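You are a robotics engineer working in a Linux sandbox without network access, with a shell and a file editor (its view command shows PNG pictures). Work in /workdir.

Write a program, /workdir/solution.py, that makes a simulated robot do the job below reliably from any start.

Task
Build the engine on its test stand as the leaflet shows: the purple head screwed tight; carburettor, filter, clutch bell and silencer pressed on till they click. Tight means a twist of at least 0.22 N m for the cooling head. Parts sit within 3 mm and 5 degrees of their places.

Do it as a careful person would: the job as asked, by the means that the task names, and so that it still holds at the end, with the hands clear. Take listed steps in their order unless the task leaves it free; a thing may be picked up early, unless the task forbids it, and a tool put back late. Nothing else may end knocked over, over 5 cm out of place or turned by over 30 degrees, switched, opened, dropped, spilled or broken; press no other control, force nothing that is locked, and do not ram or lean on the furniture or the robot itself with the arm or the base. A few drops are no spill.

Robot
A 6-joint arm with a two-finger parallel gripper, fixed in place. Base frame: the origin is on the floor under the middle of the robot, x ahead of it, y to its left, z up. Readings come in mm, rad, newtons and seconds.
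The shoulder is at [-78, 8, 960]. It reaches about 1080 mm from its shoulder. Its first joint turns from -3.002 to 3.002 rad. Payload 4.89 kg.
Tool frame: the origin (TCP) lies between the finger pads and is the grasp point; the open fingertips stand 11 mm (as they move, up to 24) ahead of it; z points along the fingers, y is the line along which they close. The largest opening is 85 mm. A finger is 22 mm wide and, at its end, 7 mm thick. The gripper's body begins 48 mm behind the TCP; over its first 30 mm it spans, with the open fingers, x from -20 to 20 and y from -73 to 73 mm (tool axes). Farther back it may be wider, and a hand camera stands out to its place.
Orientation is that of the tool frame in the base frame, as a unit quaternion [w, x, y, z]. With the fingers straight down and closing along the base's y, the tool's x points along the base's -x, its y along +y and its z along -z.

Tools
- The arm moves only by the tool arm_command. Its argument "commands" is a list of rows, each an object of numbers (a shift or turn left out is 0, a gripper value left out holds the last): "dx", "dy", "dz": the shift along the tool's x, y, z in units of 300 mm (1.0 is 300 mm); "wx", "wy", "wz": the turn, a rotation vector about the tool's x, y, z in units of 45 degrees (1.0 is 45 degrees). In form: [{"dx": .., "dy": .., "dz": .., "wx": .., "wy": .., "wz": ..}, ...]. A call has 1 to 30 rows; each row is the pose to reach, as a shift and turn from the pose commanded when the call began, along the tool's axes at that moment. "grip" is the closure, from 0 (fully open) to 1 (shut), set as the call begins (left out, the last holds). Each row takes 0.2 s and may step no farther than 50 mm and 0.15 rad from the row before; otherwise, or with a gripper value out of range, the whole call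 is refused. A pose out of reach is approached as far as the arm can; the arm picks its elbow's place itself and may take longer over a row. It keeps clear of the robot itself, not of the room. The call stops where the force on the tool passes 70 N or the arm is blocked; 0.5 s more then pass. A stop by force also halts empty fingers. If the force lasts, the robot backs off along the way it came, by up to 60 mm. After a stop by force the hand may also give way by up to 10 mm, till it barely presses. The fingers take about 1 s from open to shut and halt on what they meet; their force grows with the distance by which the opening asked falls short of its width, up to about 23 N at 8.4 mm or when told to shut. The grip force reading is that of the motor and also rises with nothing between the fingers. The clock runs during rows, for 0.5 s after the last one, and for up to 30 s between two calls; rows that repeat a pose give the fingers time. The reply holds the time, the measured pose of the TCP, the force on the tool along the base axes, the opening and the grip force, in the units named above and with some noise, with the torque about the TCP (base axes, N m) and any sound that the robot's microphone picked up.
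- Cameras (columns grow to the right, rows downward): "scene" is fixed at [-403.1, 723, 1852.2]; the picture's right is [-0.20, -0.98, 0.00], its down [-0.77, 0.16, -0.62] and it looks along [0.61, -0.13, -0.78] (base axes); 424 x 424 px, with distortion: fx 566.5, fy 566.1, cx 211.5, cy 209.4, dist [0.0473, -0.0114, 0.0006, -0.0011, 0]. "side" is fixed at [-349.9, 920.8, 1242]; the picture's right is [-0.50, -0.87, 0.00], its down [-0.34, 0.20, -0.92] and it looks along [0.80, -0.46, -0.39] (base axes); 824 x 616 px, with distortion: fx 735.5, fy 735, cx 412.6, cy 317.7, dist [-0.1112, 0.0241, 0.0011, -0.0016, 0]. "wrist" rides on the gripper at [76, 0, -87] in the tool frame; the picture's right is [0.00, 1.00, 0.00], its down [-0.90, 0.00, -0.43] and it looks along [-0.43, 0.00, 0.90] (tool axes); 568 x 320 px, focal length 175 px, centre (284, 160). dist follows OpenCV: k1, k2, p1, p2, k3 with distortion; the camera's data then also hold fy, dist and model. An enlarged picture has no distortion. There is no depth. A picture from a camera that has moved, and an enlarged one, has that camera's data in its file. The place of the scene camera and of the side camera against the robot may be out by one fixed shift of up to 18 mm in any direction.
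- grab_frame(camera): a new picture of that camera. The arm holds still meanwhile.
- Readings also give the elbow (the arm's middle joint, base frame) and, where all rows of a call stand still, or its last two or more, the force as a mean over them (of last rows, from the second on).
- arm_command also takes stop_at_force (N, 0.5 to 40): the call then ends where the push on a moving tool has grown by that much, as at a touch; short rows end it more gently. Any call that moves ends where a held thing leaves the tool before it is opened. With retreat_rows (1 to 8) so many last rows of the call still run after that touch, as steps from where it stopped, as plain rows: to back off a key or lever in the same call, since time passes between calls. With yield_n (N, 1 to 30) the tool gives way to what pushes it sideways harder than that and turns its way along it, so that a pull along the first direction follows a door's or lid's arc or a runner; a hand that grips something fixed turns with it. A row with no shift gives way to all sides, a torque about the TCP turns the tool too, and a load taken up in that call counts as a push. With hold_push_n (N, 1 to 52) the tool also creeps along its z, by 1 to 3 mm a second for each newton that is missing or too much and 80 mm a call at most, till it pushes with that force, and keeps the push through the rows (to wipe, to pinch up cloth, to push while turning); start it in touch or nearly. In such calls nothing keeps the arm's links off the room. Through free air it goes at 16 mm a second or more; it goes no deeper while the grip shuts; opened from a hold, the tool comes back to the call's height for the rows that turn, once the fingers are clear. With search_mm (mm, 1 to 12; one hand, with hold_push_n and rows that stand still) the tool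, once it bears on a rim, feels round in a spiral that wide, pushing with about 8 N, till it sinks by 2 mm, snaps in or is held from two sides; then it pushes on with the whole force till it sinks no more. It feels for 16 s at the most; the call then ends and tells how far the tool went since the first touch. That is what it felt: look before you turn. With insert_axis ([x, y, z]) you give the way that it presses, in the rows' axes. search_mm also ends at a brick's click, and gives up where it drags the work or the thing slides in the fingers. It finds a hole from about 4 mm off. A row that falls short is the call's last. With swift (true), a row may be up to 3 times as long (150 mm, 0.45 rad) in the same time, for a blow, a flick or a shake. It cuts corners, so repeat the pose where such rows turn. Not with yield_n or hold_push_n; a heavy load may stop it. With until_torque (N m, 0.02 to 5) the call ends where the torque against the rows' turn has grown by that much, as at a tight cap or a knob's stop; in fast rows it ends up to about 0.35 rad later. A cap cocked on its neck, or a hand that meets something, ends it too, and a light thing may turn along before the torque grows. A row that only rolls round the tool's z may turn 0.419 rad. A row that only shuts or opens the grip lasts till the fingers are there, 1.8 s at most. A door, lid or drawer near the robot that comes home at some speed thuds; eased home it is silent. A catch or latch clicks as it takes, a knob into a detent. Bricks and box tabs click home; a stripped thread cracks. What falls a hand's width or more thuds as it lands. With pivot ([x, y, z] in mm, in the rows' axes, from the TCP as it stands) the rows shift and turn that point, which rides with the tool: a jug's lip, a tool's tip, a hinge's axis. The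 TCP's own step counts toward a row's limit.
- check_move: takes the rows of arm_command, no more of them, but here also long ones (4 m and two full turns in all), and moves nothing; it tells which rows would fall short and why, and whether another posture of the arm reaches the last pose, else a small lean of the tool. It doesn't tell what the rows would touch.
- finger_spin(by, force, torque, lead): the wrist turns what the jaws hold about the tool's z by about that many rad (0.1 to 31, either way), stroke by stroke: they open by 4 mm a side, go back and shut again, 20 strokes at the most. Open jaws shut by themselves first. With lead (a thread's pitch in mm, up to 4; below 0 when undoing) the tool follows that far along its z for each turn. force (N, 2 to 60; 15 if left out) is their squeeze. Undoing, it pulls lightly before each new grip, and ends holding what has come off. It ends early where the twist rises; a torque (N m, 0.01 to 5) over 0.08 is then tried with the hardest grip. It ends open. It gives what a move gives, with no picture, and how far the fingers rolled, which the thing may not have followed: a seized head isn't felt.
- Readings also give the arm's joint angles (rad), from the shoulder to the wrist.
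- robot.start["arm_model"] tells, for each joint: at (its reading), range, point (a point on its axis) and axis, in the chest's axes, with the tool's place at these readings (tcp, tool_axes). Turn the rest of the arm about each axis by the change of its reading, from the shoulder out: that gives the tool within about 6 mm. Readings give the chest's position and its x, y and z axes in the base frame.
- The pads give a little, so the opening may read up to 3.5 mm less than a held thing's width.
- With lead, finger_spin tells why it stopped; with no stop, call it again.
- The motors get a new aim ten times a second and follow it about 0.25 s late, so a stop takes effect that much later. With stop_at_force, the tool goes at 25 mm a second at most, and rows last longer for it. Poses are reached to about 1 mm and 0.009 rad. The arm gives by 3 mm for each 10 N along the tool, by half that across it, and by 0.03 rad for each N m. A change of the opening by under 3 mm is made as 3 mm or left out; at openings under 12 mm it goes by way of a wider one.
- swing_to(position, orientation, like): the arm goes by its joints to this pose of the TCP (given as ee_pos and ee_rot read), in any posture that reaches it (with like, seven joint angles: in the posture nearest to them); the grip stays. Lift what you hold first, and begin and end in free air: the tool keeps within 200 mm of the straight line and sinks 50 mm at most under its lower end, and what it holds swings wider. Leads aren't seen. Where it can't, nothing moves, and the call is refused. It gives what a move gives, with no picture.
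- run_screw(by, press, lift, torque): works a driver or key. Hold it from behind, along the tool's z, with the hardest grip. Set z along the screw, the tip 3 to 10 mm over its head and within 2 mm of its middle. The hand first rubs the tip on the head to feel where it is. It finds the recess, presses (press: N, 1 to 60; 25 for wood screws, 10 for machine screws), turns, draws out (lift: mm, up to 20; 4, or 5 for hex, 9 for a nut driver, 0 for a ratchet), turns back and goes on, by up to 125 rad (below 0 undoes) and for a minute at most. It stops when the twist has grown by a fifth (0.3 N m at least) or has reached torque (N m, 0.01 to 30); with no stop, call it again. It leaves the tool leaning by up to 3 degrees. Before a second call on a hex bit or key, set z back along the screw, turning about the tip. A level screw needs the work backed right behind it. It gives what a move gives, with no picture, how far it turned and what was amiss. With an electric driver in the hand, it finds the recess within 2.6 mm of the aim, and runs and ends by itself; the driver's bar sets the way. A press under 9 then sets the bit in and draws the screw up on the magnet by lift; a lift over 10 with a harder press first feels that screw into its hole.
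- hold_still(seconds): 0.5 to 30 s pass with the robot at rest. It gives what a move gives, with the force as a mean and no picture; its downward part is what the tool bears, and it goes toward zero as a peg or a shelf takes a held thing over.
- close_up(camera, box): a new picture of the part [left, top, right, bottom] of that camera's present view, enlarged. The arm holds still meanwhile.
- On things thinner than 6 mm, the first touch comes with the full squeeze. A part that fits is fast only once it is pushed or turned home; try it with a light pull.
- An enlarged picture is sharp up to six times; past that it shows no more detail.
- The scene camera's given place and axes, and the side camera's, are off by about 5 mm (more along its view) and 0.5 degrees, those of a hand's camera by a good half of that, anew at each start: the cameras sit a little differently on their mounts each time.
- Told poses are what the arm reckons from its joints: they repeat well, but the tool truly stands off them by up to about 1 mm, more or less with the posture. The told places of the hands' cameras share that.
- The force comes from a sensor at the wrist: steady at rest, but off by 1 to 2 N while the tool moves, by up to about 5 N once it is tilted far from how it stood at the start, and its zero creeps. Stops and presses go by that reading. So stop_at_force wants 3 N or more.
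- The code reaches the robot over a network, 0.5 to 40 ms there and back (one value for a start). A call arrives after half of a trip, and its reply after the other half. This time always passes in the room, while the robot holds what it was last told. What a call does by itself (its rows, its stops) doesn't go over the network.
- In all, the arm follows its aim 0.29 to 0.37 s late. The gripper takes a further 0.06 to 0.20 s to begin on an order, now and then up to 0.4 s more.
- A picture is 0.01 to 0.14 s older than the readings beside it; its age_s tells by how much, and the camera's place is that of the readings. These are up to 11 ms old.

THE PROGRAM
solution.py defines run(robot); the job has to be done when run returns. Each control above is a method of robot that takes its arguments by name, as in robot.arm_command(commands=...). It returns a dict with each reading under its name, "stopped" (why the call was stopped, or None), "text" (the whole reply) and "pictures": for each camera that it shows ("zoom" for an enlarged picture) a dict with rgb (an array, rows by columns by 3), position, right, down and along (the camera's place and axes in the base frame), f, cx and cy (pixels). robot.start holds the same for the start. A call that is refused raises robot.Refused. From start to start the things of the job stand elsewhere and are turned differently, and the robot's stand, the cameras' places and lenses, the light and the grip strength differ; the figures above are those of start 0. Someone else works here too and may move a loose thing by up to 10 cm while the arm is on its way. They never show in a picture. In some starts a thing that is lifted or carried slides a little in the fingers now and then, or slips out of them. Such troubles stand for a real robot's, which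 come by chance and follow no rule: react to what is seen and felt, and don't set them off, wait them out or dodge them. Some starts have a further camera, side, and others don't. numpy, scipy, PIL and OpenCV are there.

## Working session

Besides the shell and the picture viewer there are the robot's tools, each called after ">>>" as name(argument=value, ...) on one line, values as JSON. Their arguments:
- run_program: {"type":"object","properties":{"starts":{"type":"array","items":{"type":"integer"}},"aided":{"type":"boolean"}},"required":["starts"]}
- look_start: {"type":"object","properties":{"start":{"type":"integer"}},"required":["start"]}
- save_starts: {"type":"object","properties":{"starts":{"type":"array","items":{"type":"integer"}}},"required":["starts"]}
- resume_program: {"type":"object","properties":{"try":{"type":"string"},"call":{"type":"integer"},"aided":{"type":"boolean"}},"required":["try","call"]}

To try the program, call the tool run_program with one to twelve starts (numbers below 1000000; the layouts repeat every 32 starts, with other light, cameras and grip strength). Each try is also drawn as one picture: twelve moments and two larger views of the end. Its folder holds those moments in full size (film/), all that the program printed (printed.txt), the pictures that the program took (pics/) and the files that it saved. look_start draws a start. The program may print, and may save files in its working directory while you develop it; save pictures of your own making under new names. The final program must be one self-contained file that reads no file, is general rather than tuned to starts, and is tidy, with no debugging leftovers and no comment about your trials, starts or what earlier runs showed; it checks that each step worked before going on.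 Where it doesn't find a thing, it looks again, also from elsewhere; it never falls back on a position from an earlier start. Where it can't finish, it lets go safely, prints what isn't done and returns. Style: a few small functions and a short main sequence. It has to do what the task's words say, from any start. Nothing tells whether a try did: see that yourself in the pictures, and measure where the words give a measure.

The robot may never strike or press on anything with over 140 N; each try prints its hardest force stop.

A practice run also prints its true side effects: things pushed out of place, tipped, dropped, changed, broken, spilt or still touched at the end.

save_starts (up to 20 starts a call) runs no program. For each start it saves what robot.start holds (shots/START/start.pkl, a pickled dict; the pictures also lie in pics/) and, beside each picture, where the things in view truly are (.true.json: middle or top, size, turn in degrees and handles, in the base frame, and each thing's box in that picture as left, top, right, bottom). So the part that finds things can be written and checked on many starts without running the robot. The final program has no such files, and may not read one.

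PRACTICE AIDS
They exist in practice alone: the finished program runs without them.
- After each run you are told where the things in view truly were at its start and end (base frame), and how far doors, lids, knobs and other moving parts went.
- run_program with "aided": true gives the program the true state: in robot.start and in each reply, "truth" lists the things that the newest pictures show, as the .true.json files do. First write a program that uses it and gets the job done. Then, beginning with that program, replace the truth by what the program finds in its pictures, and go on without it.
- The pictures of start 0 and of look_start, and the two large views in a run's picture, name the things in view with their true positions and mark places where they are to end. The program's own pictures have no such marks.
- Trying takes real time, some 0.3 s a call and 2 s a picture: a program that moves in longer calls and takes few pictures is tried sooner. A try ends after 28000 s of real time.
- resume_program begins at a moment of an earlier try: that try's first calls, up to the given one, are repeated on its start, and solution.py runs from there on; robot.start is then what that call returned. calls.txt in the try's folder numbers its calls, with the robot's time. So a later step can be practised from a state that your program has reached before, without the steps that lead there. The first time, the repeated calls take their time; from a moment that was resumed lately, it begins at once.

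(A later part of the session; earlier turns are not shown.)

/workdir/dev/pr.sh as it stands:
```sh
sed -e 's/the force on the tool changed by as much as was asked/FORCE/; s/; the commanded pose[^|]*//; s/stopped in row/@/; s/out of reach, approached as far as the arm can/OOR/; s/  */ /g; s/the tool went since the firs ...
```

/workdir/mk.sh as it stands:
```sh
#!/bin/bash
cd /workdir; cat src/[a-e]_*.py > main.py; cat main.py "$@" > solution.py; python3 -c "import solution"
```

```bash
cd /workdir && cat src/c_vision.py src/d_arm.py
```

```text
# ---------------------------------------------------------------- pictures

class View:
    """A picture, its camera's pose, and the bodies known to stand in the way."""

    def __init__(self, picture, mount=np.eye(4), obstacles=()):
        axes = np.c_[picture["right"], picture["down"], picture["along"]]
        self.told = pose_of([*picture["position"], *Rotation.from_matrix(axes).as_rotvec(True)])
        self.pose, self.obstacles = self.told @ mount, list(obstacles)
        self.focal, self.middle = picture["f"], np.array([picture["cx"], picture["cy"]]) - 0.5
        self.rgb = cv2.GaussianBlur(np.asarray(picture["rgb"], np.float32), (0, 0), 0.9)
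        self.size = np.array(self.rgb.shape[1::-1])

    def pixels(self, points):
        points = moved(inv(self.pose), points)
        return points[..., :2] / np.maximum(points[..., 2:], 1) * self.focal + self.middle

    def rays(self, pixels):
        flat = (pixels - self.middle) / self.focal
        return unit(flat @ self.pose[:3, :2].T + self.pose[:3, 2])

    def on_level(self, pixel, height):
        ray, eye = self.rays(pixel), self.pose[:3, 3]
        return eye + ray * (height - eye[2]) / np.minimum(ray[..., 2:], -0.01)

    def scale(self, point):
        """Pixels per mm at the point."""
        return self.focal / max(moved(inv(self.pose), point)[2], 50)

    def grid(self, point, radius):
        """A square grid of pixels over what lies within the radius round the point."""
        ticks = np.linspace(-radius, radius, 28) * self.scale(point)
        return self.pixels(point) + np.dstack(np.meshgrid(ticks, ticks))

    def shows(self, pixels):
        return ((pixels > 2) & (pixels < self.size - 3)).all(-1)

    @cached_property
    def tint(self):
        """Redness, yellowness and brightness of each pixel, against those of the bench's wood."""
        red, green, blue = np.moveaxis(np.log(self.rgb + 10), -1, 0)
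        tint = np.dstack([red - green, green - blue, np.log(self.rgb.max(-1) + 10)])
        wood = (red > green + 0.03) & (green > blue + 0.1) & (self.rgb[..., 1] > 60)
        return tint - np.median(tint[wood], axis=0) if wood.any() else tint

    @lru_cache(maxsize=6)
    def edge_maps(self, leeway):
        """How clearly an edge runs near each pixel, for eight directions of its normal."""
        image = np.log(self.rgb + 25)
        across, down = (cv2.Sobel(image, -1, *order) / 8 for order in ((1, 0), (0, 1)))
        whole = np.sqrt((across ** 2 + down ** 2).sum(-1)) + 1e-6
        maps = np.float32([(norm(across * np.cos(a) + down * np.sin(a), axis=-1) / whole) ** 6
                           * np.clip(whole / 0.05 - 0.25, 0, 1) for a in np.arange(8) * np.pi / 8])
        return np.array([cv2.GaussianBlur(cv2.dilate(m, np.ones((leeway, leeway))), (0, 0), 0.5 + leeway / 2)
                         for m in maps])


def sample(image, pixels):
    x, y = np.moveaxis(pixels.astype(np.float32), -1, 0)
    return cv2.remap(image, x, y, cv2.INTER_LINEAR, borderMode=cv2.BORDER_REPLICATE)


def contrast(tints):
    return cv2.morphologyEx(tints, cv2.MORPH_GRADIENT, np.ones((3, 3))).max(-1)


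def likeness(tint, paint):
    mean, spread = np.float32(PAINTS[paint])
    return 1 / (1 + (((tint - mean) / spread) ** 2).sum(-1) ** 2)


def expected_edges(view, shape, pose):
    """The shape's visible edge points (in its own frame), their pixels and image normals."""
    eye = view.pose[:3, 3]
    outlines = [solid.outline(moved(inv(pose), eye)) for solid in shape if solid.edged]
    points, directions = map(np.vstack, zip(*outlines))
    pixels = view.pixels(moved(pose, points))
    along = view.pixels(moved(pose, points + directions)) - pixels
    keep = view.shows(pixels) & (norm(along, axis=1) > 0.2 * view.scale(pose[:3, 3]))
    keep[keep] = in_sight(moved(pose, points[keep]), eye, [(shape, pose), *view.obstacles])
    return points[keep], pixels[keep], unit(along[keep, ::-1] * [1, -1])


def nearest_edges(view, pixels, normals, reach):
    """How far along its normal each pixel's likeliest edge lies, and how clear it is (0 to 1)."""
    if not len(pixels):
        return np.zeros(0), np.zeros(0)
    steps = np.arange(-reach - 1, reach + 1.1, 0.5)
    lines = pixels[:, None] + steps[:, None] * normals[:, None]
    sideways = normals[:, None, ::-1] * [1, -1]
    tones = np.mean([sample(view.rgb, lines + k * sideways) for k in (-2, 0, 2)], axis=0)
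    slope = norm(tones[:, 2:] - tones[:, :-2], axis=2) / np.sqrt(tones.mean((1, 2)) + 20)[:, None]
    before, here, after = slope[:, :-2], slope[:, 1:-1], slope[:, 2:]
    peaks = here * (here >= before) * (here > after)
    best = np.arange(len(pixels)), (peaks * np.exp(-2 * (steps[2:-2] / reach) ** 2)).argmax(1)
    fraction = (before - after)[best] / np.minimum((before - 2 * here + after)[best], -1e-6)
    return steps[2:-2][best[1]] + np.clip(fraction, -1, 1) / 4, np.clip(2 * peaks[best] - 0.3, 0, 1)


def adjust(sightings, spreads, reaches):
    """The unknowns, of the given prior spreads, that lay model edges best on picture edges.

    Each sighting is (view, shape, function from the unknowns to the shape's pose); edges are
    sought within each of the reaches (mm) in turn.
    """
    spreads = np.maximum(spreads, 1e-4)
    unknowns = np.zeros(len(spreads))
    for reach in reaches:
        equations = []
        for view, shape, pose_for in sightings:
            pose = pose_for(unknowns)
            points, pixels, normals = expected_edges(view, shape, pose)
            span = max(1.5, reach * view.scale(pose[:3, 3]))
            offsets, clarity = nearest_edges(view, pixels, normals, span)
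            slopes = [((view.pixels(moved(pose_for(unknowns + step), points)) - pixels) * normals)
                      .sum(1) / 0.01 for step in 0.01 * np.eye(len(spreads))]
            equations.append((np.transpose(slopes), offsets, clarity, np.full(len(points), span)))
        slopes, offsets, clarity, spans = map(np.concatenate, zip(*equations))
        change = np.zeros(len(spreads))
        for softness in (1, 0.7, 0.5, 0.4, 0.4):
            weights = clarity / (1 + ((offsets - slopes @ change) / (softness * spans)) ** 2) ** 2
            weighted = slopes.T * weights / spans ** 2
            change = np.linalg.solve(weighted @ slopes + np.diag(spreads ** -2),
                                     weighted @ offsets - unknowns / spreads ** 2)
        unknowns = unknowns + change
    return unknowns


def refine(view, shape, pose, axes, spreads, reaches=(2.5, 1.6, 1, 0.6, 0.4)):
    """The pose, shifted along and turned about the given axes till it fits the picture."""
    def pose_for(unknowns):
        return axes @ pose_of(unknowns) @ inv(axes) @ pose
    return pose_for(adjust([(view, shape, pose_for)], spreads, reaches))


def best_slide(view, shape, pose, reach):
    """The shift in pixels, of up to reach mm, that suits the shape's edges best, and its merit."""
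    _, pixels, normals = expected_edges(view, shape, pose)
    if len(pixels) < 20:
        return np.zeros(2), 0.0
    span, sparse = int(reach * view.scale(pose[:3, 3])) + 1, len(pixels) // 150 + 1
    stride = span // 18 + 1
    steps = np.arange(-span, span + 1, stride)
    x, y = np.rint(pixels[::sparse].T).astype(int)[..., None, None]
    way = np.rint(bearing(normals[::sparse].T) / 22.5).astype(int)[:, None, None] % 8
    merit = view.edge_maps(stride | 1)[way, np.clip(y + steps[:, None], 0, view.size[1] - 1),
                                       np.clip(x + steps, 0, view.size[0] - 1)].mean(0)
    row, column = np.unravel_index(merit.argmax(), merit.shape)
    return steps[[column, row]], merit.max()


def edge_support(view, shape, pose):
    """The share of the shape's edges that the picture bears out."""
    _, pixels, normals = expected_edges(view, shape, pose)
    leeway = max(1.0, 0.3 * view.scale(pose[:3, 3]))
    offsets, clarity = nearest_edges(view, pixels, normals, 2.5 * leeway)
    return np.sum(np.minimum(2 * clarity, 1) * (np.abs(offsets) < leeway)) / max(len(pixels), 50)


def paints_seen(view, thing, pose):
    """For a grid of pixels on and around the thing, the paint expected and the tint seen."""
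    eye, centre = view.pose[:3, 3], moved(pose, thing.centre)
    pixels = view.grid(centre, 1.1 * thing.radius)
    depths = norm(centre - eye) + np.linspace(-1, 1.4, 60)[:, None] * thing.radius
    rays = eye + view.rays(pixels).reshape(-1, 1, 3) * depths
    index = filled(thing.shape, moved(inv(pose), rays))
    index[:, -1] = len(thing.shape)
    hit = np.arange(len(rays)), (index >= 0).argmax(1)
    paints = np.array([solid.paint for solid in thing.shape] + ["wood"])[index[hit]]
    paints[~in_sight(rays[hit], eye, view.obstacles)] = "any"
    return paints.reshape(pixels.shape[:2]), sample(view.tint, pixels), view.shows(pixels)


def paint_support(view, thing, pose):
    """How well the thing's colours and gear teeth, and the wood around it, agree with the picture."""
    paints, tints, shown = paints_seen(view, thing, pose)
    names, counts = np.unique(paints, return_counts=True)
    shares = [np.mean((likeness(tints, name) * shown)[paints == name]) if name in PAINTS else 0.6
              for name in names]
    support = np.exp(np.average(np.log(np.add(shares, 0.02)), weights=np.minimum(counts, 30)))
    if any(solid.paint == "teeth" for solid in thing.shape):
        ridged = contrast(tints)[paints == "teeth"] > 0.4
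        support *= np.sqrt((ridged.sum() + 3) / (ridged.size + 10))
    return support


def islands(view, centre, width):
    """Points, level with the centre, where something narrower than `width` lies on the wood."""
    cell = 2.5
    ticks = np.arange(-520, 520, cell)
    points = centre + np.stack(np.broadcast_arrays(ticks, ticks[:, None], 0), axis=-1)
    pixels = view.pixels(points)
    foreign = 1 - likeness(sample(view.tint, pixels), "wood") * view.shows(pixels)
    disc = cv2.getStructuringElement(cv2.MORPH_ELLIPSE, (int(width / cell) | 1,) * 2)
    large = cv2.morphologyEx(np.uint8(cv2.blur(foreign, (9, 9)) > 0.45), cv2.MORPH_OPEN, disc)
    heat = cv2.GaussianBlur(foreign * (1 - cv2.dilate(large, None, iterations=2)), (0, 0), width / cell / 12)
    while heat.max() > 0.45:
        column, row = cv2.minMaxLoc(heat)[3]
        yield points[row, column]
        cv2.circle(heat, (column, row), int(0.45 * width / cell), 0, -1)


def paint_share(view, thing, point):
    """How much of the picture near the point is in one of the thing's telling paints."""
    tints = sample(view.tint, view.grid(point, 0.7 * thing.radius))
    return max(np.mean(likeness(tints, paint) > 0.45) for paint in thing.telling)


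def rough_poses(view, thing, rests, point, ground):
    """The poses near the point, in rests on the height `ground`, that suit the picture best."""
    def resting(pixel):
        centre = view.on_level(pixel, ground + rest.height)
        return shift(*centre) @ spin @ rest.attitude @ shift(*-thing.centre)

    start, trials = view.pixels(point), []
    for rest in rests if paint_share(view, thing, point) > 0.04 else ():
        for spin in spins(rest.step):
            slide, merit = best_slide(view, thing.shape, resting(start), 0.8 * thing.radius)
            trials.append((merit, resting(start + slide)))
    return [pose for _, pose in sorted(trials, key=first, reverse=True)[:min(3 + 3 * len(rests), 12)]]


def fits(view, thing, poses, play=0):
    """(score, pose) for each rough pose once it is refined; height and tilt may give by `play`."""
    reaches = np.repeat([0.12, 0.08, 0.05, 0.03, 0.02], 2 if play else 1) * thing.radius
    for pose in poses:
        centre = shift(*moved(pose, thing.centre))
        pose = refine(view, thing.shape, pose, centre, (5, 5, play, play, play, 10), reaches)
        yield edge_support(view, thing.shape, pose) * paint_support(view, thing, pose), pose


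# ---------------------------------------------------------------- the arm

class Trouble(Exception):
    """A step did not work out."""


class Lost(Trouble):
    """A part is nowhere that the hand can get at."""


class Posture(NamedTuple):
    spare: float            # of the arm's length
    twist: float            # of the wrist's last joint
    forearm: np.ndarray     # where it ends


class Arm:
    """Moves by absolute poses. `pose` is the tool's measured pose, `aim` the commanded one."""

    def __init__(self, robot):
        self.robot, self.sounds, self.hold = robot, [], None
        self.mount = self.aim = np.eye(4)
        self.read(robot.start)
        self.aim = self.pose
        self.camera = View(robot.start["pictures"]["wrist"])
        self.camera.pose = inv(self.pose) @ self.camera.pose
        self.shoulder = np.add(robot.start["chest position"], robot.start["arm_model"]["point"][0])

    def posture(self, tool):
        wrist = tool[:3, 3] - 242 * tool[:3, 2] - self.shoulder
        side = turn(z=bearing(wrist) - np.degrees(np.arcsin(133 / max(norm(wrist[:2]), 133))))[:3, 1]
        link = unit(np.cross(tool[:3, 2], side))
        end = wrist - 133 * side - 100 * link
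        return Posture(817 - norm(end), bearing(-link @ tool[:3, :3]), self.shoulder + end)

    def within_reach(self, tool):
        inward = shift(*unit((self.shoulder - tool[:3, 3])[:2]))
        while self.posture(tool).spare < 6:
            tool = inward @ tool
        return tool

    def route(self, goal, height):
        """Poses from above the hand to above the goal, turning the way that the wrist allows."""
        start, end = (placed(pose, [*pose[:2, 3], max(height, pose[2, 3])]) for pose in (self.aim, goal))
        twists = [self.posture(pose).twist for pose in (start, end)]
        tipping = unit(np.cross(start[:3, 2], end[:3, 2])) * angle_between(start[:3, 2], end[:3, 2])
        poses = []
        for share in np.linspace(0, 1, int((distance(start, end) + np.ptp(twists)) / 35) + 2):
            pose = placed(turn(*share * tipping) @ start, (start + share * (end - start))[:3, 3])
            untwist = turn(z=self.posture(pose).twist - np.interp(share, (0, 1), twists))
            poses.append(self.within_reach(pose @ untwist))
        return poses

    def read(self, reply):
        w, x, y, z = reply["ee_rot"]
        self.pose = pose_of([*reply["ee_pos"], *Rotation.from_quat([x, y, z, w]).as_rotvec(True)])
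        self.gap, self.force = reply["finger_gap"], np.array(reply["ft_force"])
        self.sounds += [str(reply["heard"])] if reply.get("heard") else []
        slack = np.repeat([0.7, 0.3], 3)
        self.aim = self.pose @ pose_of(np.clip(vector_of(inv(self.pose) @ self.aim), -slack, slack))
        return reply

    def command(self, steps, **options):
        units = np.repeat([300, 45], 3)
        rows = [dict(zip(("dx", "dy", "dz", "wx", "wy", "wz"), (step / units).tolist())) for step in steps]
        reply = self.robot.arm_command(commands=rows, **options)
        self.aim = self.aim @ pose_of(steps[-1])
        self.read(reply)
        if self.hold and self.gap < self.hold.grip.width - 8:
            self.hold = None
            raise Trouble("it slipped out of the fingers")
        return reply

    def stay(self, rows, **options):
        return self.command(np.zeros((rows, 6)), **options)

    def follow(self, poses, **options):
        """Goes through the poses, one to a row; tells whether nothing stopped it."""
        for i in range(0, len(poses), 22):
            if self.command([vector_of(inv(self.aim) @ pose) for pose in poses[i:i + 22]], **options)["stopped"]:
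                return False
        return True

    def slide(self, goal, pace, **options):
        return self.follow(steps_between(self.aim, goal, pace), **options)

    def move(self, *stops, pace=40, settle=2, **options):
        """A move through free air, which has to arrive."""
        poses = [pose for leg in pairwise([self.aim, *stops]) for pose in steps_between(*leg, pace)]
        self.follow(poses + settle * poses[-1:], **options)
        if distance(self.pose, stops[-1]) > 6:
            raise Trouble("the hand did not get where it was sent")

    def travel(self, goal, height, **descent):
        """Up to the height, across, and down."""
        above, *across = self.route(goal, height)
        self.move(above, settle=0)
        self.move(*across, settle=0)
        self.move(goal, **descent)

    def open_to(self, gap):
        self.stay(1, grip=float(np.clip(1 - gap / 85, 0, 1)))

    def push(self, direction, force, rows, **options):
        axis = (self.aim[:3, :3].T @ direction).tolist()
        return self.stay(rows, hold_push_n=force, insert_axis=axis, **options)

    def ease(self):
        """Backs off by as much as the arm has given, so that it does not spring when it lets go."""
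        for _ in range(4):
            if norm(self.force) > 4:
                give = self.aim[:3, :3].T @ self.force * [0.15, 0.15, 0.3]
                self.command(np.tile([*give, 0, 0, 0], (2, 1)))

    def picture(self, box, obstacles=()):
        box = np.clip(box, 0, np.tile(self.camera.size, 2)).tolist()
        picture = self.robot.close_up(camera="wrist", box=box)["pictures"]["zoom"]
        return View(picture, self.mount, [(finger_shape(self.gap), self.pose), *obstacles])

    def overview(self):
        return self.picture([40, 0, 528, 275])

    def look(self, point, radius, obstacles=()):
        """An enlarged view of what lies within the radius round the point."""
        point = moved(inv(self.pose), point)
        half = np.minimum(max(radius * self.camera.scale(point), 27) * np.array([1.775, 1]),
                          self.camera.size / 2)
        pixel = np.clip(self.camera.pixels(point), half, self.camera.size - half)
        return self.picture([*(pixel - half), *(pixel + half)], obstacles)
```

```bash
cd /workdir && head -c 29000 src/e_job.py
```

```text
# ---------------------------------------------------------------- finding things

class Bench:
    """What is known of the work: the stand's pose, and those of loose and fitted parts."""

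    def __init__(self):
        self.stand, self.loose, self.fitted = None, {}, []
        self.upset = set()      # parts that may have fallen over
        self.bare = []          # points with nothing but wood around them
        self.tried = []         # poses in which the tool has gone for the present part

    @property
    def height(self):
        return self.stand[2, 3]

    def point(self, x, y, z):
        return moved(self.stand, np.array([x, y, z]))

    def bodies(self, but=None):
        return [(STAND.shape, self.stand),
                *((part.shape, self.stand @ part.seat) for part in self.fitted if part is not but),
                *((part.shape, pose) for part, pose in self.loose.items() if part is not but)]

    def within(self, point):
        """Whether the point lies on the part of the bench that the arm can work on."""
        x, y, _ = moved(inv(self.stand), point)
        return -330 < x < 220 and WALL < y < 340

    def room(self, shape, poses, but=None):
        """About how many mm, up to 12, the shape keeps clear of the bench and all on it."""
        points = np.vstack([moved(pose, hull_of(shape)) for pose in poses])
        near = [(solid, moved(inv(at), points)) for body, at in self.bodies(but)
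                for solid in body if not solid.hole]
        for margin in (12, 8, 4, 1) if points[:, 2].min() > self.height + 1 else ():
            if not any(solid.contains(local, -margin).any() for solid, local in near):
                return margin
        return 0

    def admits(self, part, pose):
        """Whether the part could lie there without passing through other things."""
        points = moved(pose, (hull_of(part.shape) + part.centre) / 2)
        return points[:, 2].min() > self.height and all(
            filled(body, moved(inv(at), points), 2).max() < 0 for body, at in self.bodies(part))

    def detect(self, view, part, point):
        """The likeliest (score, pose) of the part near the point."""
        def best(poses, play=0):
            found = [fit for fit in fits(view, part, poses, play) if self.admits(part, fit[1])]
            return max(found, key=first, default=(0, shift(*point - part.centre)))

        rests = part.rests if part in self.upset else part.rests[:1]
        score, pose = best(rough_poses(view, part, rests, point, self.height))
        if part in self.upset and score < 0.6:
            odd_score, odd = best([pose, *rough_poses(view, part, part.odd_rests, point, point[2])], play=15)
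            ends = part.centre + [[0, 0, -25], [0, 0, 25]]
            if 0.88 * odd_score > score and norm(moved(odd - pose, ends), axis=1).max() > 4.5:
                return 0.88 * odd_score, odd
        return score, pose


def find_stand(arm):
    """The stand's rough pose, sought from above the place that the scene camera is aimed at."""
    scene = View(arm.robot.start["pictures"]["scene"])
    centre = scene.on_level(scene.middle, BENCH_GUESS + 10)
    for aside in (0, 150, -80):
        vantage = shift(*centre) @ turn(z=bearing(centre)) @ shift(-40, aside, 320) @ DOWN
        arm.move(arm.within_reach(vantage))
        for point in islice(islands(arm.overview(), centre, 170), 6):
            view = arm.look(point, 160)
            found = fits(view, STAND, rough_poses(view, STAND, STAND.rests, point, BENCH_GUESS))
            score, pose = max(found, key=first, default=(0, None))
            if score > 0.4:
                return pose
    raise Trouble("the test stand was not found")


def calibrate(arm, stand):
    """Finds how the hand's camera truly sits and returns the stand's pose, from six views of it."""
    views = []
    for x, y, way, lean in ((-20, -40, -90, 0), (-20, 10, -60, 35), (-45, -10, 0, 35),
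                            (20, -10, 0, 0), (-20, -40, 60, 35), (-20, 30, 90, 0)):
        arm.move(arm.within_reach(stand @ shift(x, y, 180) @ turn(z=way) @ turn(y=-lean) @ DOWN), settle=3)
        views.append(arm.look(moved(stand, np.array([-15, -10, 35])), 90))

    def seen_from(i):
        camera = views[i].pose
        return lambda u: (camera @ inv(camera @ pose_of(u[:6])) @ stand
                          @ pose_of(u[6:12] + u[12 + 6 * i:18 + 6 * i]))
    sightings = [(view, STAND.shape, seen_from(i)) for i, view in enumerate(views)]
    mount, place, joint_play = (3, 3, 5, 0.3, 0.3, 0.3), (8, 8, 8, 0, 0, 2), (0.4,) * 3 + (0.03,) * 3
    found = adjust(sightings, mount + place + joint_play * len(views), (12, 9, 6, 4, 2.5, 1.5, 1, 0.6, 0.5))
    if np.median([edge_support(view, shape, pose_for(found)) for view, shape, pose_for in sightings]) < 0.55:
        raise Trouble("the views of the test stand do not agree")
    arm.mount = arm.mount @ pose_of(found[:6])
    return stand @ pose_of(found[6:12])


def bare_places(view, bench):
    """Points on the near half of the bench, those with the plainest wood around them first."""
    def clutter(point):
        pixels = view.grid(point, 50)
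        tints = sample(view.tint, pixels)
        return contrast(tints).max() + np.mean(1 - likeness(tints, "wood") * view.shows(pixels))
    return sorted((bench.point(x, y, 0) for x in range(-220, -120, 30) for y in range(-130, 210, 30)),
                  key=clutter)


def candidates(overview, bench, wanted):
    """(point, parts) worth a closer look: all that lies on the wood, then the stand itself."""
    for point in filter(bench.within, islands(overview, bench.point(0, -50, 15), 75)):
        yield point, [part for part in PARTS if part not in bench.fitted]
    if wanted in bench.upset:
        yield moved(bench.stand @ wanted.seat @ shift(z=wanted.depth), wanted.centre), [wanted]
        points = np.array([bench.point(x, y, 21) for x in range(-110, 70, 20) for y in range(-115, 100, 20)])
        points = points[in_sight(points, overview.pose[:3, 3], bench.bodies())]
        shares = [(paint_share(overview, wanted, point), point) for point in points]
        yield from ((point, [wanted]) for share, point in sorted(shares, key=first)[:-11:-1] if share > 0.04)


def survey(arm, bench, wanted):
    """Notes where the loose parts lie, looking from further places until the wanted one is seen."""
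    bench.loose, bench.bare = {}, []
    scores = dict.fromkeys(PARTS, 0.25)
    for x, y, z, way in ((-130, -20, 330, 0), (-70, 150, 280, -40), (-70, -170, 280, 40),
                         (-220, 0, 280, 0), (90, -20, 260, 0)):
        arm.travel(arm.within_reach(bench.stand @ shift(x, y, z) @ turn(z=way) @ DOWN), bench.height + 200)
        arm.open_to(85)
        overview = arm.overview()
        bench.bare = bench.bare or bare_places(overview, bench)
        for point, parts in candidates(overview, bench, wanted):
            if parts == [wanted] and scores[wanted] > 0.45:
                break
            if in_sight(point[None], overview.pose[:3, 3], overview.obstacles + bench.bodies()):
                view = arm.look(point, 70, bench.bodies(wanted))
                score, pose, part = max(((*bench.detect(view, part, point), part) for part in parts), key=first)
                if score > scores[part]:
                    scores[part], bench.loose[part] = score, pose
        if scores[wanted] > 0.38:
            break
    if wanted not in bench.loose:
        raise Lost("it was not found")


def look_again(arm, bench, part):
    """Updates the pose of a loose part from where the hand is now."""
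    centre = moved(bench.loose.pop(part), part.centre)
    score, pose = bench.detect(arm.look(centre, 1.3 * part.radius + 10, bench.bodies()), part, centre)
    if score < 0.22:
        raise Trouble("it is no longer where it was seen")
    bench.loose[part] = pose


def see_in_hand(arm):
    """The held part's pose in the tool's frame, as the camera sees it."""
    part, before = arm.hold.part, arm.pose @ arm.hold.seen
    view = arm.look(moved(before, part.centre), part.radius + 8)
    pads = arm.pose @ shift(z=fingertip(arm.gap) - arm.hold.grip.past)
    trials = []
    for swing in (0, -10, 10, -22, 22):
        pose = pads @ turn(y=swing) @ inv(pads) @ before
        slide = best_slide(view, part.shape, pose, 10)[0] / view.scale(moved(pose, part.centre))
        for start in [shift(*view.pose[:3, 1] * slide[1]) @ pose] + [pose] * (swing == 0):
            fit = refine(view, part.shape, start, pads, (2, 0.3, 2, 0.3, 3, 0.5))
            trials.append((edge_support(view, part.shape, fit) - 0.01 * min(distance(fit, before), 8), fit))
    support, pose = max(trials, key=first)
    if support < 0.25:
        raise Trouble("it cannot be made out between the fingers")
    return inv(arm.pose) @ pose


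def check_hold(arm):
    """Allows for any slide of the held part since it was last looked at."""
    hold, seen = arm.hold, see_in_hand(arm)
    change = vector_of(inv(hold.seen) @ seen)
    if norm(change[:3]) > 1.2 or norm(change[3:]) > 2.5:
        hold.pose, hold.seen = seen @ inv(hold.seen) @ hold.pose, seen


def sight_stand(arm, bench, held):
    """The stand's pose as seen from the arm's present posture."""
    view = arm.look(bench.point(-10, -15, 30), 80, [*bench.bodies()[1:], held])
    pose = refine(view, STAND.shape, bench.stand, bench.stand, (1, 1, 0.3, 0, 0, 0))
    return pose if edge_support(view, STAND.shape, pose) > 0.6 else bench.stand


def is_seated(arm, bench, part):
    """Whether the camera sees the part at its place."""
    seat = sight_stand(arm, bench, (part.shape, bench.stand @ part.seat)) @ part.seat
    view = arm.look(moved(seat, part.centre), part.radius + 8, bench.bodies(part))
    pose = refine(view, part.shape, seat, seat, (0.2, 0.2, 3, 0.5, 0.5, 3))
    error = vector_of(inv(seat) @ pose)
    return edge_support(view, part.shape, pose) > 0.3 and norm(error[:3]) < 3.5 and norm(error[3:]) < 5


# ---------------------------------------------------------------- handling parts

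def ease_of(arm, bench, part, grip, tool):
    """How well the hand can come down to this pose to take or leave the part; None if it cannot."""
    tilt, roll = angle_between(tool[:3, 2], DOWN[:3, 2]), np.degrees(abs(tool[2, 1]))
    if tilt > 63 or roll > 15.5:
        return None
    spare, twist, forearm = arm.posture(shift(z=45) @ tool)
    if spare < 4 or abs(twist) > 165 or moved(inv(bench.stand), forearm)[1] < WALL + 95:
        return None
    room = bench.room(hand_shape(grip.width + PLAY), [shift(z=z) @ tool for z in (0, 20, 45)], part)
    return room + min(spare, 30) / 15 - tilt / 10 - roll / 4 - abs(twist) / 45 if room else None


def choose_grip(arm, bench, part):
    """The easiest grip that the part can be fitted in, else one to set it down better with."""
    @lru_cache(maxsize=None)
    def merit(grip):
        if grip in part.grips:
            return -1.5 * part.grips.index(grip)
        return max(ways_down(arm, bench, part, grip, inv(grip.pose)), key=first)[0]

    pose = bench.loose[part]
    for grips, twins in ((part.grips, part.twins), (part.other_grips, part.twins), (part.pinches(pose), spins(360))):
        options = []
        for grip, twin in product(grips, twins):
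            tool = pose @ twin @ grip.pose
            ease = ease_of(arm, bench, part, grip, tool)
            if ease is not None and (tries := sum(distance(tool, old) < 25 for old in bench.tried)) < 2:
                options.append((ease + merit(grip) - 8 * tries, grip, tool))
        if options:
            return max(options, key=first)[1:]
    del bench.loose[part]
    raise Lost("the hand cannot get at it")


def ways_down(arm, bench, part, grip, held):
    """(merit, pose of the tool) for each way to leave a part held thus at a bare place."""
    def at_place(tool):
        return shift(*bench.bare[0]) @ turn(z=bearing(bench.bare[0]) + 120 - bearing(tool[:, 1])) @ tool

    yield -60, at_place(shift(z=part.radius + fingertip(grip.width)) @ DOWN)
    for (rank, rest), twin in product(enumerate(part.rests), spins(180)):
        tool = at_place(shift(z=rest.height) @ rest.attitude @ twin @ shift(*-part.centre) @ inv(held))
        ease = ease_of(arm, bench, part, grip, tool)
        if ease is not None:
            yield ease - 20 * rank, tool


def reach_for(arm, bench, part):
    """Brings the open hand over the part; returns the grip and the tool's pose for it."""
    if part not in bench.loose:
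        survey(arm, bench, part)
    for _ in range(3):
        grip, planned = choose_grip(arm, bench, part)
        bench.tried.append(planned)
        arm.open_to(grip.width + PLAY)
        arm.travel(shift(z=45) @ planned, bench.height + 190, stop_at_force=10)
        look_again(arm, bench, part)
        tool = min((bench.loose[part] @ twin @ grip.pose for twin in part.twins),
                   key=lambda tool: distance(tool, planned))
        if distance(tool, planned) < 12 and ease_of(arm, bench, part, grip, tool) is not None:
            return grip, tool
    raise Trouble("it does not stay in one place")


def pick(arm, bench, part):
    grip, tool = reach_for(arm, bench, part)
    arm.move(tool, pace=4, settle=1, stop_at_force=6)
    arm.open_to(0)
    del bench.loose[part]
    if arm.gap < 10:
        raise Trouble("the fingers did not close on it")
    if abs(arm.gap - grip.width) > 1.5:
        grip = replace(grip, width=arm.gap)
    x, _, z = moved(inv(arm.pose), tool[:3, 3])
    held = shift(x, 0, z) @ inv(grip.pose)
    arm.hold = Hold(part, grip, held, held)
    if grip in part.grips:
        seen = see_in_hand(arm)
        arm.hold = Hold(part, grip, held if distance(seen, held) < 3.5 else seen, seen)


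def draw_out(arm, tool):
    """Pulls the held part gently to the tool's pose, and lets go of it if it is caught."""
    if not arm.slide(tool, 5, stop_at_force=15):
        let_go(arm)
        raise Trouble("it is caught")


def carry(arm, bench, tool, **descent):
    """Takes the held part across the bench, no higher than it has to go."""
    if arm.hold.part in bench.upset:
        draw_out(arm, shift(z=12) @ arm.aim)
    hand, hold = hand_shape(arm.gap), arm.hold
    for height in bench.height + np.arange(110, 230, 15):
        poses = np.array([pose for leg in pairwise(arm.route(tool, height)) for pose in steps_between(*leg, 12)])
        if height >= tool[2, 3] and min(bench.room(hand, poses), bench.room(hold.part.shape, poses @ hold.pose)) >= 8:
            break
    arm.travel(tool, height, **descent)
    bench.tried.clear()


def let_go(arm):
    arm.ease()
    grip, arm.hold = arm.hold.grip, None
    arm.open_to(grip.width + PLAY)
    arm.move(arm.within_reach(arm.aim @ shift(z=-45)), pace=20)


def set_down(arm, bench):
    """Stands the held part on a bare place of the bench."""
    hold = arm.hold
    tool = max(ways_down(arm, bench, hold.part, hold.grip, hold.pose), key=first)[1]
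    bench.bare.append(bench.bare.pop(0))
    carry(arm, bench, shift(z=20) @ tool, stop_at_force=10)
    arm.slide(shift(z=-hold.part.radius) @ tool, 1.5, stop_at_force=4)
    bench.loose[hold.part] = arm.pose @ hold.pose
    bench.upset.add(hold.part)
    let_go(arm)


def take(arm, bench, part):
    """Gets the part into a fresh grip that it can be fitted in, setting it down as often as need be."""
    for _ in range(5):
        if arm.hold:
            set_down(arm, bench)
        pick(arm, bench, part)
        if arm.hold.grip in part.grips:
            return
    raise Trouble("it cannot be brought into a fit grip")


# ---------------------------------------------------------------- fitting

def way_left(arm, seat):
    """How far the held part still is from its seat, along its axis."""
    return (inv(seat) @ arm.pose @ arm.hold.pose)[2, 3]


def has_entered(arm, seat):
    x, y, z = (inv(seat) @ arm.pose @ arm.hold.pose)[:3, 3]
    return np.hypot(x, y) < 3 and -3 < z < arm.hold.part.depth + 3


def line_up(arm, goal):
    """Brings the held part to the goal, as nearly as the arm's steps allow."""
    arm.move(goal @ inv(arm.hold.pose), pace=10)
    for _ in range(2):
        error = goal[:3, :2] @ (inv(goal) @ arm.pose @ arm.hold.pose)[:2, 3]
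        if norm(error) > 0.5:
            arm.move(shift(*-error) @ arm.aim)


def advance(arm, seat):
    """Goes on toward the seat until something is felt."""
    arm.slide(shift(*-seat[:3, 2] * (way_left(arm, seat) + 3)) @ arm.aim, 2, stop_at_force=5)


def feel_in(arm, part, seat):
    """Puts a round part in or on, feeling for the opening if it bears on the rim."""
    entered = part.depth + 1.3 if part.joint == "thread" else max(part.depth / 2, part.depth - 5)
    if not has_entered(arm, seat):
        line_up(arm, seat @ shift(z=part.depth + part.standoff - 8))
    advance(arm, seat)
    for search in ({}, {"search_mm": 3}):
        if way_left(arm, seat) > entered:
            arm.push(-seat[:3, 2], 7, 4, **search)
    arm.ease()
    if 5 < way_left(arm, seat) < entered:
        advance(arm, seat)
    return way_left(arm, seat) < min(entered + 1.2, 8)


def set_in_tray(arm, part, seat):
    """Dips a corner of the tank into the tray, slides it against two walls and levels it."""
    corner, tilt = shift(*part.shape[0].low), turn(3.5, -5.5)
    arm.move(seat @ shift(4, 4, part.depth + 2) @ corner @ tilt @ inv(arm.hold.pose @ corner), pace=10)
    for axis, then in ((2, 0.7), (0, 0), (1, 0)):
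        arm.slide(shift(*-9 * seat[:3, axis]) @ arm.aim, 0.4, stop_at_force=4)
        arm.aim = shift(*then * seat[:3, axis]) @ arm.aim
    pivot = arm.hold.pose @ corner
    arm.slide(shift(*seat[:3, :3] @ [-0.5, -0.5, 0]) @ arm.aim @ pivot @ inv(pivot @ tilt), 0.7, stop_at_force=20)
    arm.push(-seat[:3, 2], 12, 6)
    return way_left(arm, seat) < 3


def press_home(arm, seat):
    """Presses the held part on; tells whether it clicked."""
    for force in (20, 26, 32):
        arm.push(-seat[:3, 2], force, 8)
        if any("snap" in sound or "click" in sound for sound in arm.sounds):
            return True
    return False


def screw_tight(arm):
    """Screws the held part down; tells whether it got tight."""
    for _ in range(4):
        reply = arm.read(arm.robot.finger_spin(by=25, force=30, torque=0.35, lead=1.2))
        if "torque asked for" in str(reply["stopped"]):
            return True
    return False


def put_on(arm, bench, part):
    """Brings the held part from where it is offered to its seat; tells whether that worked."""
    check_hold(arm)
    seat = sight_stand(arm, bench, (part.shape, arm.pose @ arm.hold.pose)) @ part.seat
    arm.sounds.clear()
    if not (set_in_tray if part is TANK else feel_in)(arm, part, seat):
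        return False
    if part.joint == "click":
        return press_home(arm, seat)
    return part.joint == "loose" or screw_tight(arm)


def fit_once(arm, bench, part):
    take(arm, bench, part)
    offered = bench.stand @ part.seat @ shift(z=part.depth + part.standoff)
    if not has_entered(arm, bench.stand @ part.seat):
        carry(arm, bench, offered @ inv(arm.hold.pose))
    for _ in range(3):
        if put_on(arm, bench, part):
            break
        draw_out(arm, offered @ inv(arm.hold.pose))
    else:
        raise Trouble("it does not go home")
    let_go(arm)
    if not is_seated(arm, bench, part):
        raise Trouble("it is not seen at its place")


def fit(arm, bench, part):
    """Fits a part, seeking it afresh whenever it has been moved, has slipped or did not go on."""
    patience = 12
    while patience > 0:
        try:
            fit_once(arm, bench, part)
            return bench.fitted.append(part)
        except Trouble as trouble:
            print(f"The {part.name}: {trouble}.")
            bench.upset.add(part)
            patience -= 3 if isinstance(trouble, Lost) else 1
    raise Trouble(f"the {part.name} could not be fitted")


def withdraw(arm, bench):
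    """Sets down whatever the hand still holds and lifts the hand clear."""
    with suppress(Trouble):
        if arm.hold:
            set_down(arm, bench)
        arm.move(arm.within_reach(shift(z=120) @ arm.aim))


def run(robot):
    arm, bench = Arm(robot), Bench()
    try:
        bench.stand = calibrate(arm, find_stand(arm))
        for part in PARTS:
            fit(arm, bench, part)
    except (Trouble, robot.Refused) as trouble:
        print(f"Stopped: {trouble}. Not done:", ", ".join(p.name for p in PARTS if p not in bench.fitted))
    withdraw(arm, bench)
```

```bash
cd /workdir && ./mk.sh && wc -l solution.py && cat dev/hooks.py dev/drops.py dev/lg.sh && ls runs | tail -8
```

```text
1237 solution.py


# ======== dev logging (not part of the program)
import time as _time, pickle as _pickle, traceback as _tb
_LOG=[None]; _ST={'n':0,'t':0,'dump':[]}
def _log(*a):
    if _LOG[0]: print(f"[{_ST['n']}|{_ST['t']:.0f}]",*a,file=_LOG[0],flush=True)
def _f(v,d=1): return '('+' '.join(f'{x:.{d}f}' for x in np.ravel(v))+')'
class _Proxy:
    def __init__(s,r): s._r=r; s.start=r.start; s.Refused=r.Refused
    def __getattr__(s,n):
        f=getattr(s._r,n)
        def g(**k):
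            r=f(**k); _ST['n']+=1; _ST['t']=r.get('t',_ST['t'])
            for t in r.get('truth') or []:
                T=_ST.setdefault('truth',{}); o=T.get(t['name']); T[t['name']]=t; h=_ST['arm'].hold
                if o and t['name'] in [p.name for p in PARTS] and norm(np.subtract(o['centre'],t['centre']))>5 and not(h and h.part.name==t['name']) and not _ST.get('quiet'): _log('MOVED',t['name'],_f(o['centre'],0),_f(t['centre'],0))
            if n not in('close_up','grab_frame','check_move'):
                ex='|'.join(l for l in r['text'].split('\n') if not l.startswith(('t:','ee_','ft_','wrist_t','finger_gap','grip_force','joint','elbow','chest','mean')))
                o={a:b for a,b in k.items() if a not in('commands','insert_axis')}
                _log('   .' if not(ex or 'hold_push_n' in o) else '   !',n[:3],len(k.get('commands',[])),o or '',_f(r['ee_pos']),'F',_f(r['ft_force']),'g',r['finger_gap'],r['grip_force'],ex)
            if n=='close_up': _ST['pic']=r['pictures']['zoom']
            return r
        return g
def _wrap(name,post):
    f=globals()[name]
    def g(*a,**k):
        r=f(*a,**k); post(r,*a); return r
    globals()[name]=g
def _keep(kind,arm,**k): _ST['dump'].append(dict(kind=kind,n=_ST['n'],pose=arm.pose,gap=arm.gap,mount=arm.mount,cam={a:b for a,b in _ST['pic'].items() if a!='rgb'},png=cv2.imencode('.png',_ST['pic']['rgb'])[1],**k))
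_wrap('edge_support',lambda r,*a:_ST.setdefault('es',[]).append(r))
def _es(n=1): return f"{max(_ST['es'][-n:]):.2f}"
_bd=Bench.detect
def _de(b,v,th,pt):
    r=_bd(b,v,th,pt); up=th in b.upset
    if r[0]>.2: _log('  detect%d'%(1+up),th.name,f'{r[0]:.2f}',_f(moved(inv(b.stand)@r[1],th.centre)),'ax',_f(r[1][:3,2],2),'yaw %.1f'%bearing(r[1][:,1]),_tr(th.name,np.eye(4),moved(r[1],th.centre)))
    if r[0]>.2 or up or _ST.get('near'): _keep('detect',_ST['arm'],part=th.name,point=pt,res=r,rests=1+up,near=_ST.get('near'),stand=b.stand,fitted=[q.name for q in b.fitted],loose={q.name:w for q,w in b.loose.items()},true=_ST.get('truth',{}).get(th.name))
    return r
Bench.detect=_de
_init=Arm.__init__
def _i(s,r): _init(s,r); _ST['arm']=s
Arm.__init__=_i
_la=look_again
def look_again(*a):
    _ST['near']=True
    try: return _la(*a)
    finally: _ST['near']=False
_wrap('calibrate',lambda r,arm,s:_log('CAL',_f(vector_of(arm.mount),2),_f(vector_of(r)),'rough off',_f(vector_of(inv(r)@s)),_f(_ST['es'][-6:],2)))
_wrap('pick',lambda r,arm,b,p,*a:_log('PICK',p.name,'gap',arm.gap,'post',_f(arm.posture(arm.pose)[:2],0),'fit' if arm.hold.grip in p.grips else 'pinch' if arm.hold.grip.askew else 'other' if arm.hold.grip in p.other_grips else 'odd','spin',arm.hold.grip.spin,'lean',arm.hold.grip.lean,'roll %.0f'%np.degrees(arm.pose[2,1])))
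def _ch(r,arm,*a):
    h=arm.hold; P=shift(z=fingertip(arm.gap)-h.grip.past); _log(' HOLD' if h.seen is not h.pose else ' HOLD0',h.part.name,_f(vector_of(inv(P)@r@inv(h.seen)@P)),_es(6),'gap',arm.gap,_tr(h.part.name,arm.pose,moved(h.pose,h.part.centre))); _keep('hold',arm,part=h.part.name,grip=vars(h.grip),hold=h.pose,seen=h.seen,res=r)
_wrap('see_in_hand',_ch)
_wrap('sight_stand',lambda r,arm,b,*a:_log('  sight',_f(_ST['ref'][:3]),_es()))
for _n in('feel_in','set_in_tray'): _wrap(_n,lambda r,arm,p,seat:_log(' IN',p.name,r,_f(vector_of(inv(seat)@arm.pose@arm.hold.pose))))
_wrap('advance',lambda r,arm,seat:_log('  adv',_f(vector_of(inv(seat)@arm.pose@arm.hold.pose))))
_wrap('refine',lambda r,v,s,p,*a:_ST.__setitem__('ref',vector_of(inv(p)@r)))
def _se(r,arm,b,p): _log(' SEATED',p.name,r,_f(_ST['ref']),_es(),_tr(p.name,b.stand@p.seat,p.centre)); _keep('seated',arm,part=p.name,stand=b.stand,fitted=[q.name for q in b.fitted])
_wrap('is_seated',_se)
_is=is_seated
def is_seated(*a):
    _ST['quiet']=True
    try: return _is(*a)
    finally: _ST['quiet']=False
def _tr(name,frame,ref):
    t=_ST.get('truth',{}).get(name)
    return 'true '+_f(moved(inv(frame),np.array(t['centre']))-ref) if t else ''
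_run=run
def run(robot):
    import builtins
    _LOG[0]=open('log.txt','w'); t=_time.time()
    globals()['print']=lambda *a,**k:builtins.print(*a,**k) if k else (_log('SAY',*a),builtins.print(f"[{_ST['n']}]",*a))
    try: _run(_Proxy(robot))
    except Exception: _log(_tb.format_exc()); raise
    finally: _log('END real %.0f cpu %.0f'%(_time.time()-t,_time.process_time())); _pickle.dump(_ST['dump'],open('dump.pkl','wb'))

# ======== dev only: let parts fall on purpose, to practise picking them up again
_RATE=[0.75,0.15]
_carry=carry
def carry(arm,bench,tool,**k):
    rng=_ST.setdefault('rng',np.random.default_rng(int(abs(arm.robot.start['pictures']['scene']['position'][0])*1000)+_SEED))
    n=_ST.setdefault('drops',{}); p=arm.hold.part
    if rng.random()<(_RATE+[0]*9)[n.get(p,0)] and p.name[-4:] in _WHICH:
        n[p]=n.get(p,0)+1; leg=[rng.choice([0,0,1,1,2])]; mv=arm.move
        def move(goal,*a,**kk):
            if leg[0]>0: leg[0]-=1; return mv(goal,*a,**kk)
            if a: mv(goal,*a[:rng.integers(len(a))],settle=0)
            else: mv(arm.within_reach(arm.aim@pose_of(rng.uniform(.3,1)*vector_of(inv(arm.aim)@goal))),settle=0)
            _log('DROP',p.name,_f(moved(inv(bench.stand)@arm.pose@arm.hold.pose,p.centre),0))
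            arm.open_to(arm.gap+4); arm.stay(2); arm.open_to(0); leg[0]=99; mv((goal,*a)[-1])
        arm.move=move
        try: return _carry(arm,bench,tool,**k)
        finally: arm.__dict__.pop('move',0)
    return _carry(arm,bench,tool,**k)
_fit=fit
def fit(arm,bench,part):
    need={INSERT:LINER,HEAD:INSERT,FILTER:CARBURETTOR,BELL:FLYWHEEL}.get(part)
    if need and need not in bench.fitted: return
    try: _fit(arm,bench,part)
    except Trouble as t: print('GAVE UP',t)
_SEED=1; _WHICH=[p.name[-4:] for p in PARTS]
# lg.sh run from to [grep -v pattern]
awk -F'[[|]' -v a=$2 -v b=$3 '$2>=a && $2<=b' runs/$1/log.txt | grep -v -E "${4:-ZZZ}" | sh dev/pr.sh | sed -E "s/\{'stop_at_force': ([0-9]+)\}/s\1/; s/\{'grip': ([0-9]\.[0-9]{1,2})[0-9]*\}/grip\1/; s/\(1 is at the shoulder\)//; s/the hand did not get where it was sent/NOTGET/" | cut -c1-${W:-190} | head -${N:-40}
014_start12
014_start15
014_start19
014_start8
015_start13
015_start16
015_start20
015_start26
```

>>> run_program(starts=[42,43,45,58])

```text
start 42: the program ran to its end; ended at 793 s after 315 calls; force stops 0; side effects: none; picture: runs/016_start42/film.png
truly, at the start (base frame, mm): cylinder liner middle [667.0, 703.0, 755.0], turned 136.0 degrees; glow plug insert middle [777.0, 622.0, 751.0], turned 46.0 degrees; flywheel middle [644.0, 495.0, 763.0], turned 135.0 degrees; fuel tank middle [625.0, 411.0, 762.0], turned -111.0 degrees; cooling head middle [463.0, 871.0, 764.0], turned 115.0 degrees; carburettor middle [504.0, 420.0, 758.0], turned -99.0 degrees; air filter middle [417.0, 661.0, 758.0], turned -87.0 degrees; silencer middle [384.0, 839.0, 757.0], turned -45.0 degrees; clutch bell middle [715.0, 558.0, 760.0], turned 135.0 degrees
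truly, at the end (base frame, mm): cylinder liner middle [562.0, 690.0, 827.0], turned -163.0 degrees; glow plug insert middle [562.0, 690.0, 848.0], turned 90.0 degrees; flywheel middle [616.0, 635.0, 790.0], turned 45.0 degrees; fuel tank middle [539.0, 618.0, 770.0], turned -45.0 degrees; cooling head middle [562.0, 690.0, 857.0], turned 64.0 degrees; carburettor middle [600.0, 651.0, 822.0], turned -45.0 degrees; air filter middle [600.0, 651.0, 848.0], turned 3.0 degrees; silencer middle [506.0, 746.0, 816.0], turned -144.0 degrees; clutch bell middle [629.0, 623.0, 790.0], turned -135.0 degrees; engine leaflet middle [727.0, 916.0, 873.0], turned -55.0 degrees; wide model wheel middle [297.0, 1018.0, 776.0], turned -45.0 degrees; wide model wheel middle [371.0, 1093.0, 776.0], turned -20.0 degrees
The cylinder liner: it is no longer where it was seen.

start 43: the program ran to its end; ended at 1391 s after 354 calls; force stops 0; side effects: none; picture: runs/016_start43/film.png
truly, at the start (base frame, mm): cylinder liner middle [480.0, 645.0, 755.0], turned 61.0 degrees; glow plug insert middle [285.0, 631.0, 751.0], turned -43.0 degrees; flywheel middle [680.0, 459.0, 763.0], turned 135.0 degrees; fuel tank middle [843.0, 480.0, 762.0], turned 158.0 degrees; cooling head middle [608.0, 755.0, 764.0], turned -63.0 degrees; carburettor middle [568.0, 352.0, 758.0], turned -116.0 degrees; air filter middle [768.0, 606.0, 758.0], turned 17.0 degrees; silencer middle [419.0, 804.0, 757.0], turned -45.0 degrees; clutch bell middle [750.0, 523.0, 760.0], turned 135.0 degrees
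truly, at the end (base frame, mm): cylinder liner middle [597.0, 654.0, 827.0], turned 61.0 degrees; glow plug insert middle [597.0, 654.0, 848.0], turned -59.0 degrees; flywheel middle [652.0, 600.0, 790.0], turned -135.0 degrees; fuel tank middle [574.0, 582.0, 770.0], turned -45.0 degrees; cooling head middle [598.0, 654.0, 857.0], turned -48.0 degrees; carburettor middle [636.0, 616.0, 822.0], turned -44.0 degrees; air filter middle [636.0, 616.0, 848.0], turned 172.0 degrees; silencer middle [541.0, 710.0, 816.0], turned -137.0 degrees; clutch bell middle [664.0, 587.0, 790.0], turned -136.0 degrees; engine leaflet middle [714.0, 878.0, 873.0], turned -43.0 degrees; wide model wheel middle [332.0, 983.0, 776.0], turned -45.0 degrees; wide model wheel middle [407.0, 1057.0, 776.0], turned -20.0 degrees
The fuel tank: it does not stay in one place.
The fuel tank: the hand cannot get at it.

start 45: the program ran to its end; ended at 756 s after 313 calls; force stops 0; side effects: none; picture: runs/016_start45/film.png
truly, at the start (base frame, mm): cylinder liner middle [442.0, 846.0, 755.0], turned 163.0 degrees; glow plug insert middle [526.0, 836.0, 751.0], turned 133.0 degrees; flywheel middle [573.0, 494.0, 763.0], turned 135.0 degrees; fuel tank middle [510.0, 521.0, 762.0], turned -144.0 degrees; cooling head middle [394.0, 687.0, 764.0], turned -18.0 degrees; carburettor middle [644.0, 385.0, 758.0], turned -140.0 degrees; air filter middle [296.0, 675.0, 758.0], turned 141.0 degrees; silencer middle [313.0, 839.0, 757.0], turned -45.0 degrees; clutch bell middle [644.0, 558.0, 760.0], turned 135.0 degrees; rod eye middle [-29.0, 926.0, 765.0], turned -45.0 degrees; spring retainer middle [24.0, 965.0, 754.0], turned -45.0 degrees
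truly, at the end (base frame, mm): cylinder liner middle [491.0, 690.0, 827.0], turned -176.0 degrees; glow plug insert middle [491.0, 690.0, 848.0], turned 125.0 degrees; flywheel middle [546.0, 635.0, 790.0], turned 45.0 degrees; fuel tank middle [468.0, 618.0, 770.0], turned -45.0 degrees; cooling head middle [491.0, 690.0, 857.0], turned -68.0 degrees; carburettor middle [529.0, 651.0, 822.0], turned -44.0 degrees; air filter middle [529.0, 651.0, 848.0], turned -144.0 degrees; silencer middle [435.0, 746.0, 816.0], turned 47.0 degrees; clutch bell middle [558.0, 623.0, 790.0], turned -135.0 degrees; engine leaflet middle [634.0, 923.0, 873.0], turned -44.0 degrees; wide model wheel middle [226.0, 1018.0, 776.0], turned -45.0 degrees; wide model wheel middle [300.0, 1093.0, 776.0], turned -20.0 degrees
The glow plug insert: the fingers did not close on it.

start 58: the program ran to its end; ended at 699 s after 282 calls; force stops 0; side effects: none; picture: runs/016_start58/film.png
truly, at the start (base frame, mm): cylinder liner middle [672.0, 649.0, 755.0], turned 149.0 degrees; glow plug insert middle [425.0, 642.0, 751.0], turned 171.0 degrees; flywheel middle [644.0, 495.0, 763.0], turned 135.0 degrees; fuel tank middle [579.0, 417.0, 762.0], turned 4.0 degrees; cooling head middle [498.0, 838.0, 764.0], turned 85.0 degrees; carburettor middle [421.0, 730.0, 758.0], turned 160.0 degrees; air filter middle [794.0, 450.0, 758.0], turned 154.0 degrees; silencer middle [384.0, 839.0, 757.0], turned -45.0 degrees; clutch bell middle [715.0, 558.0, 760.0], turned 135.0 degrees
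truly, at the end (base frame, mm): glow plug insert middle [562.0, 690.0, 848.0], turned 171.0 degrees; flywheel middle [616.0, 635.0, 790.0], turned 45.0 degrees; fuel tank middle [539.0, 618.0, 770.0], turned 135.0 degrees; cooling head middle [562.0, 690.0, 857.0], turned 71.0 degrees; carburettor middle [600.0, 651.0, 822.0], turned -45.0 degrees; air filter middle [600.0, 651.0, 848.0], turned -23.0 degrees; silencer middle [506.0, 746.0, 816.0], turned 46.0 degrees; clutch bell middle [629.0, 623.0, 790.0], turned -135.0 degrees; engine leaflet middle [696.0, 870.0, 873.0], turned -46.0 degrees; wide model wheel middle [297.0, 1018.0, 776.0], turned -45.0 degrees; wide model wheel middle [371.0, 1093.0, 776.0], turned -20.0 degrees
```

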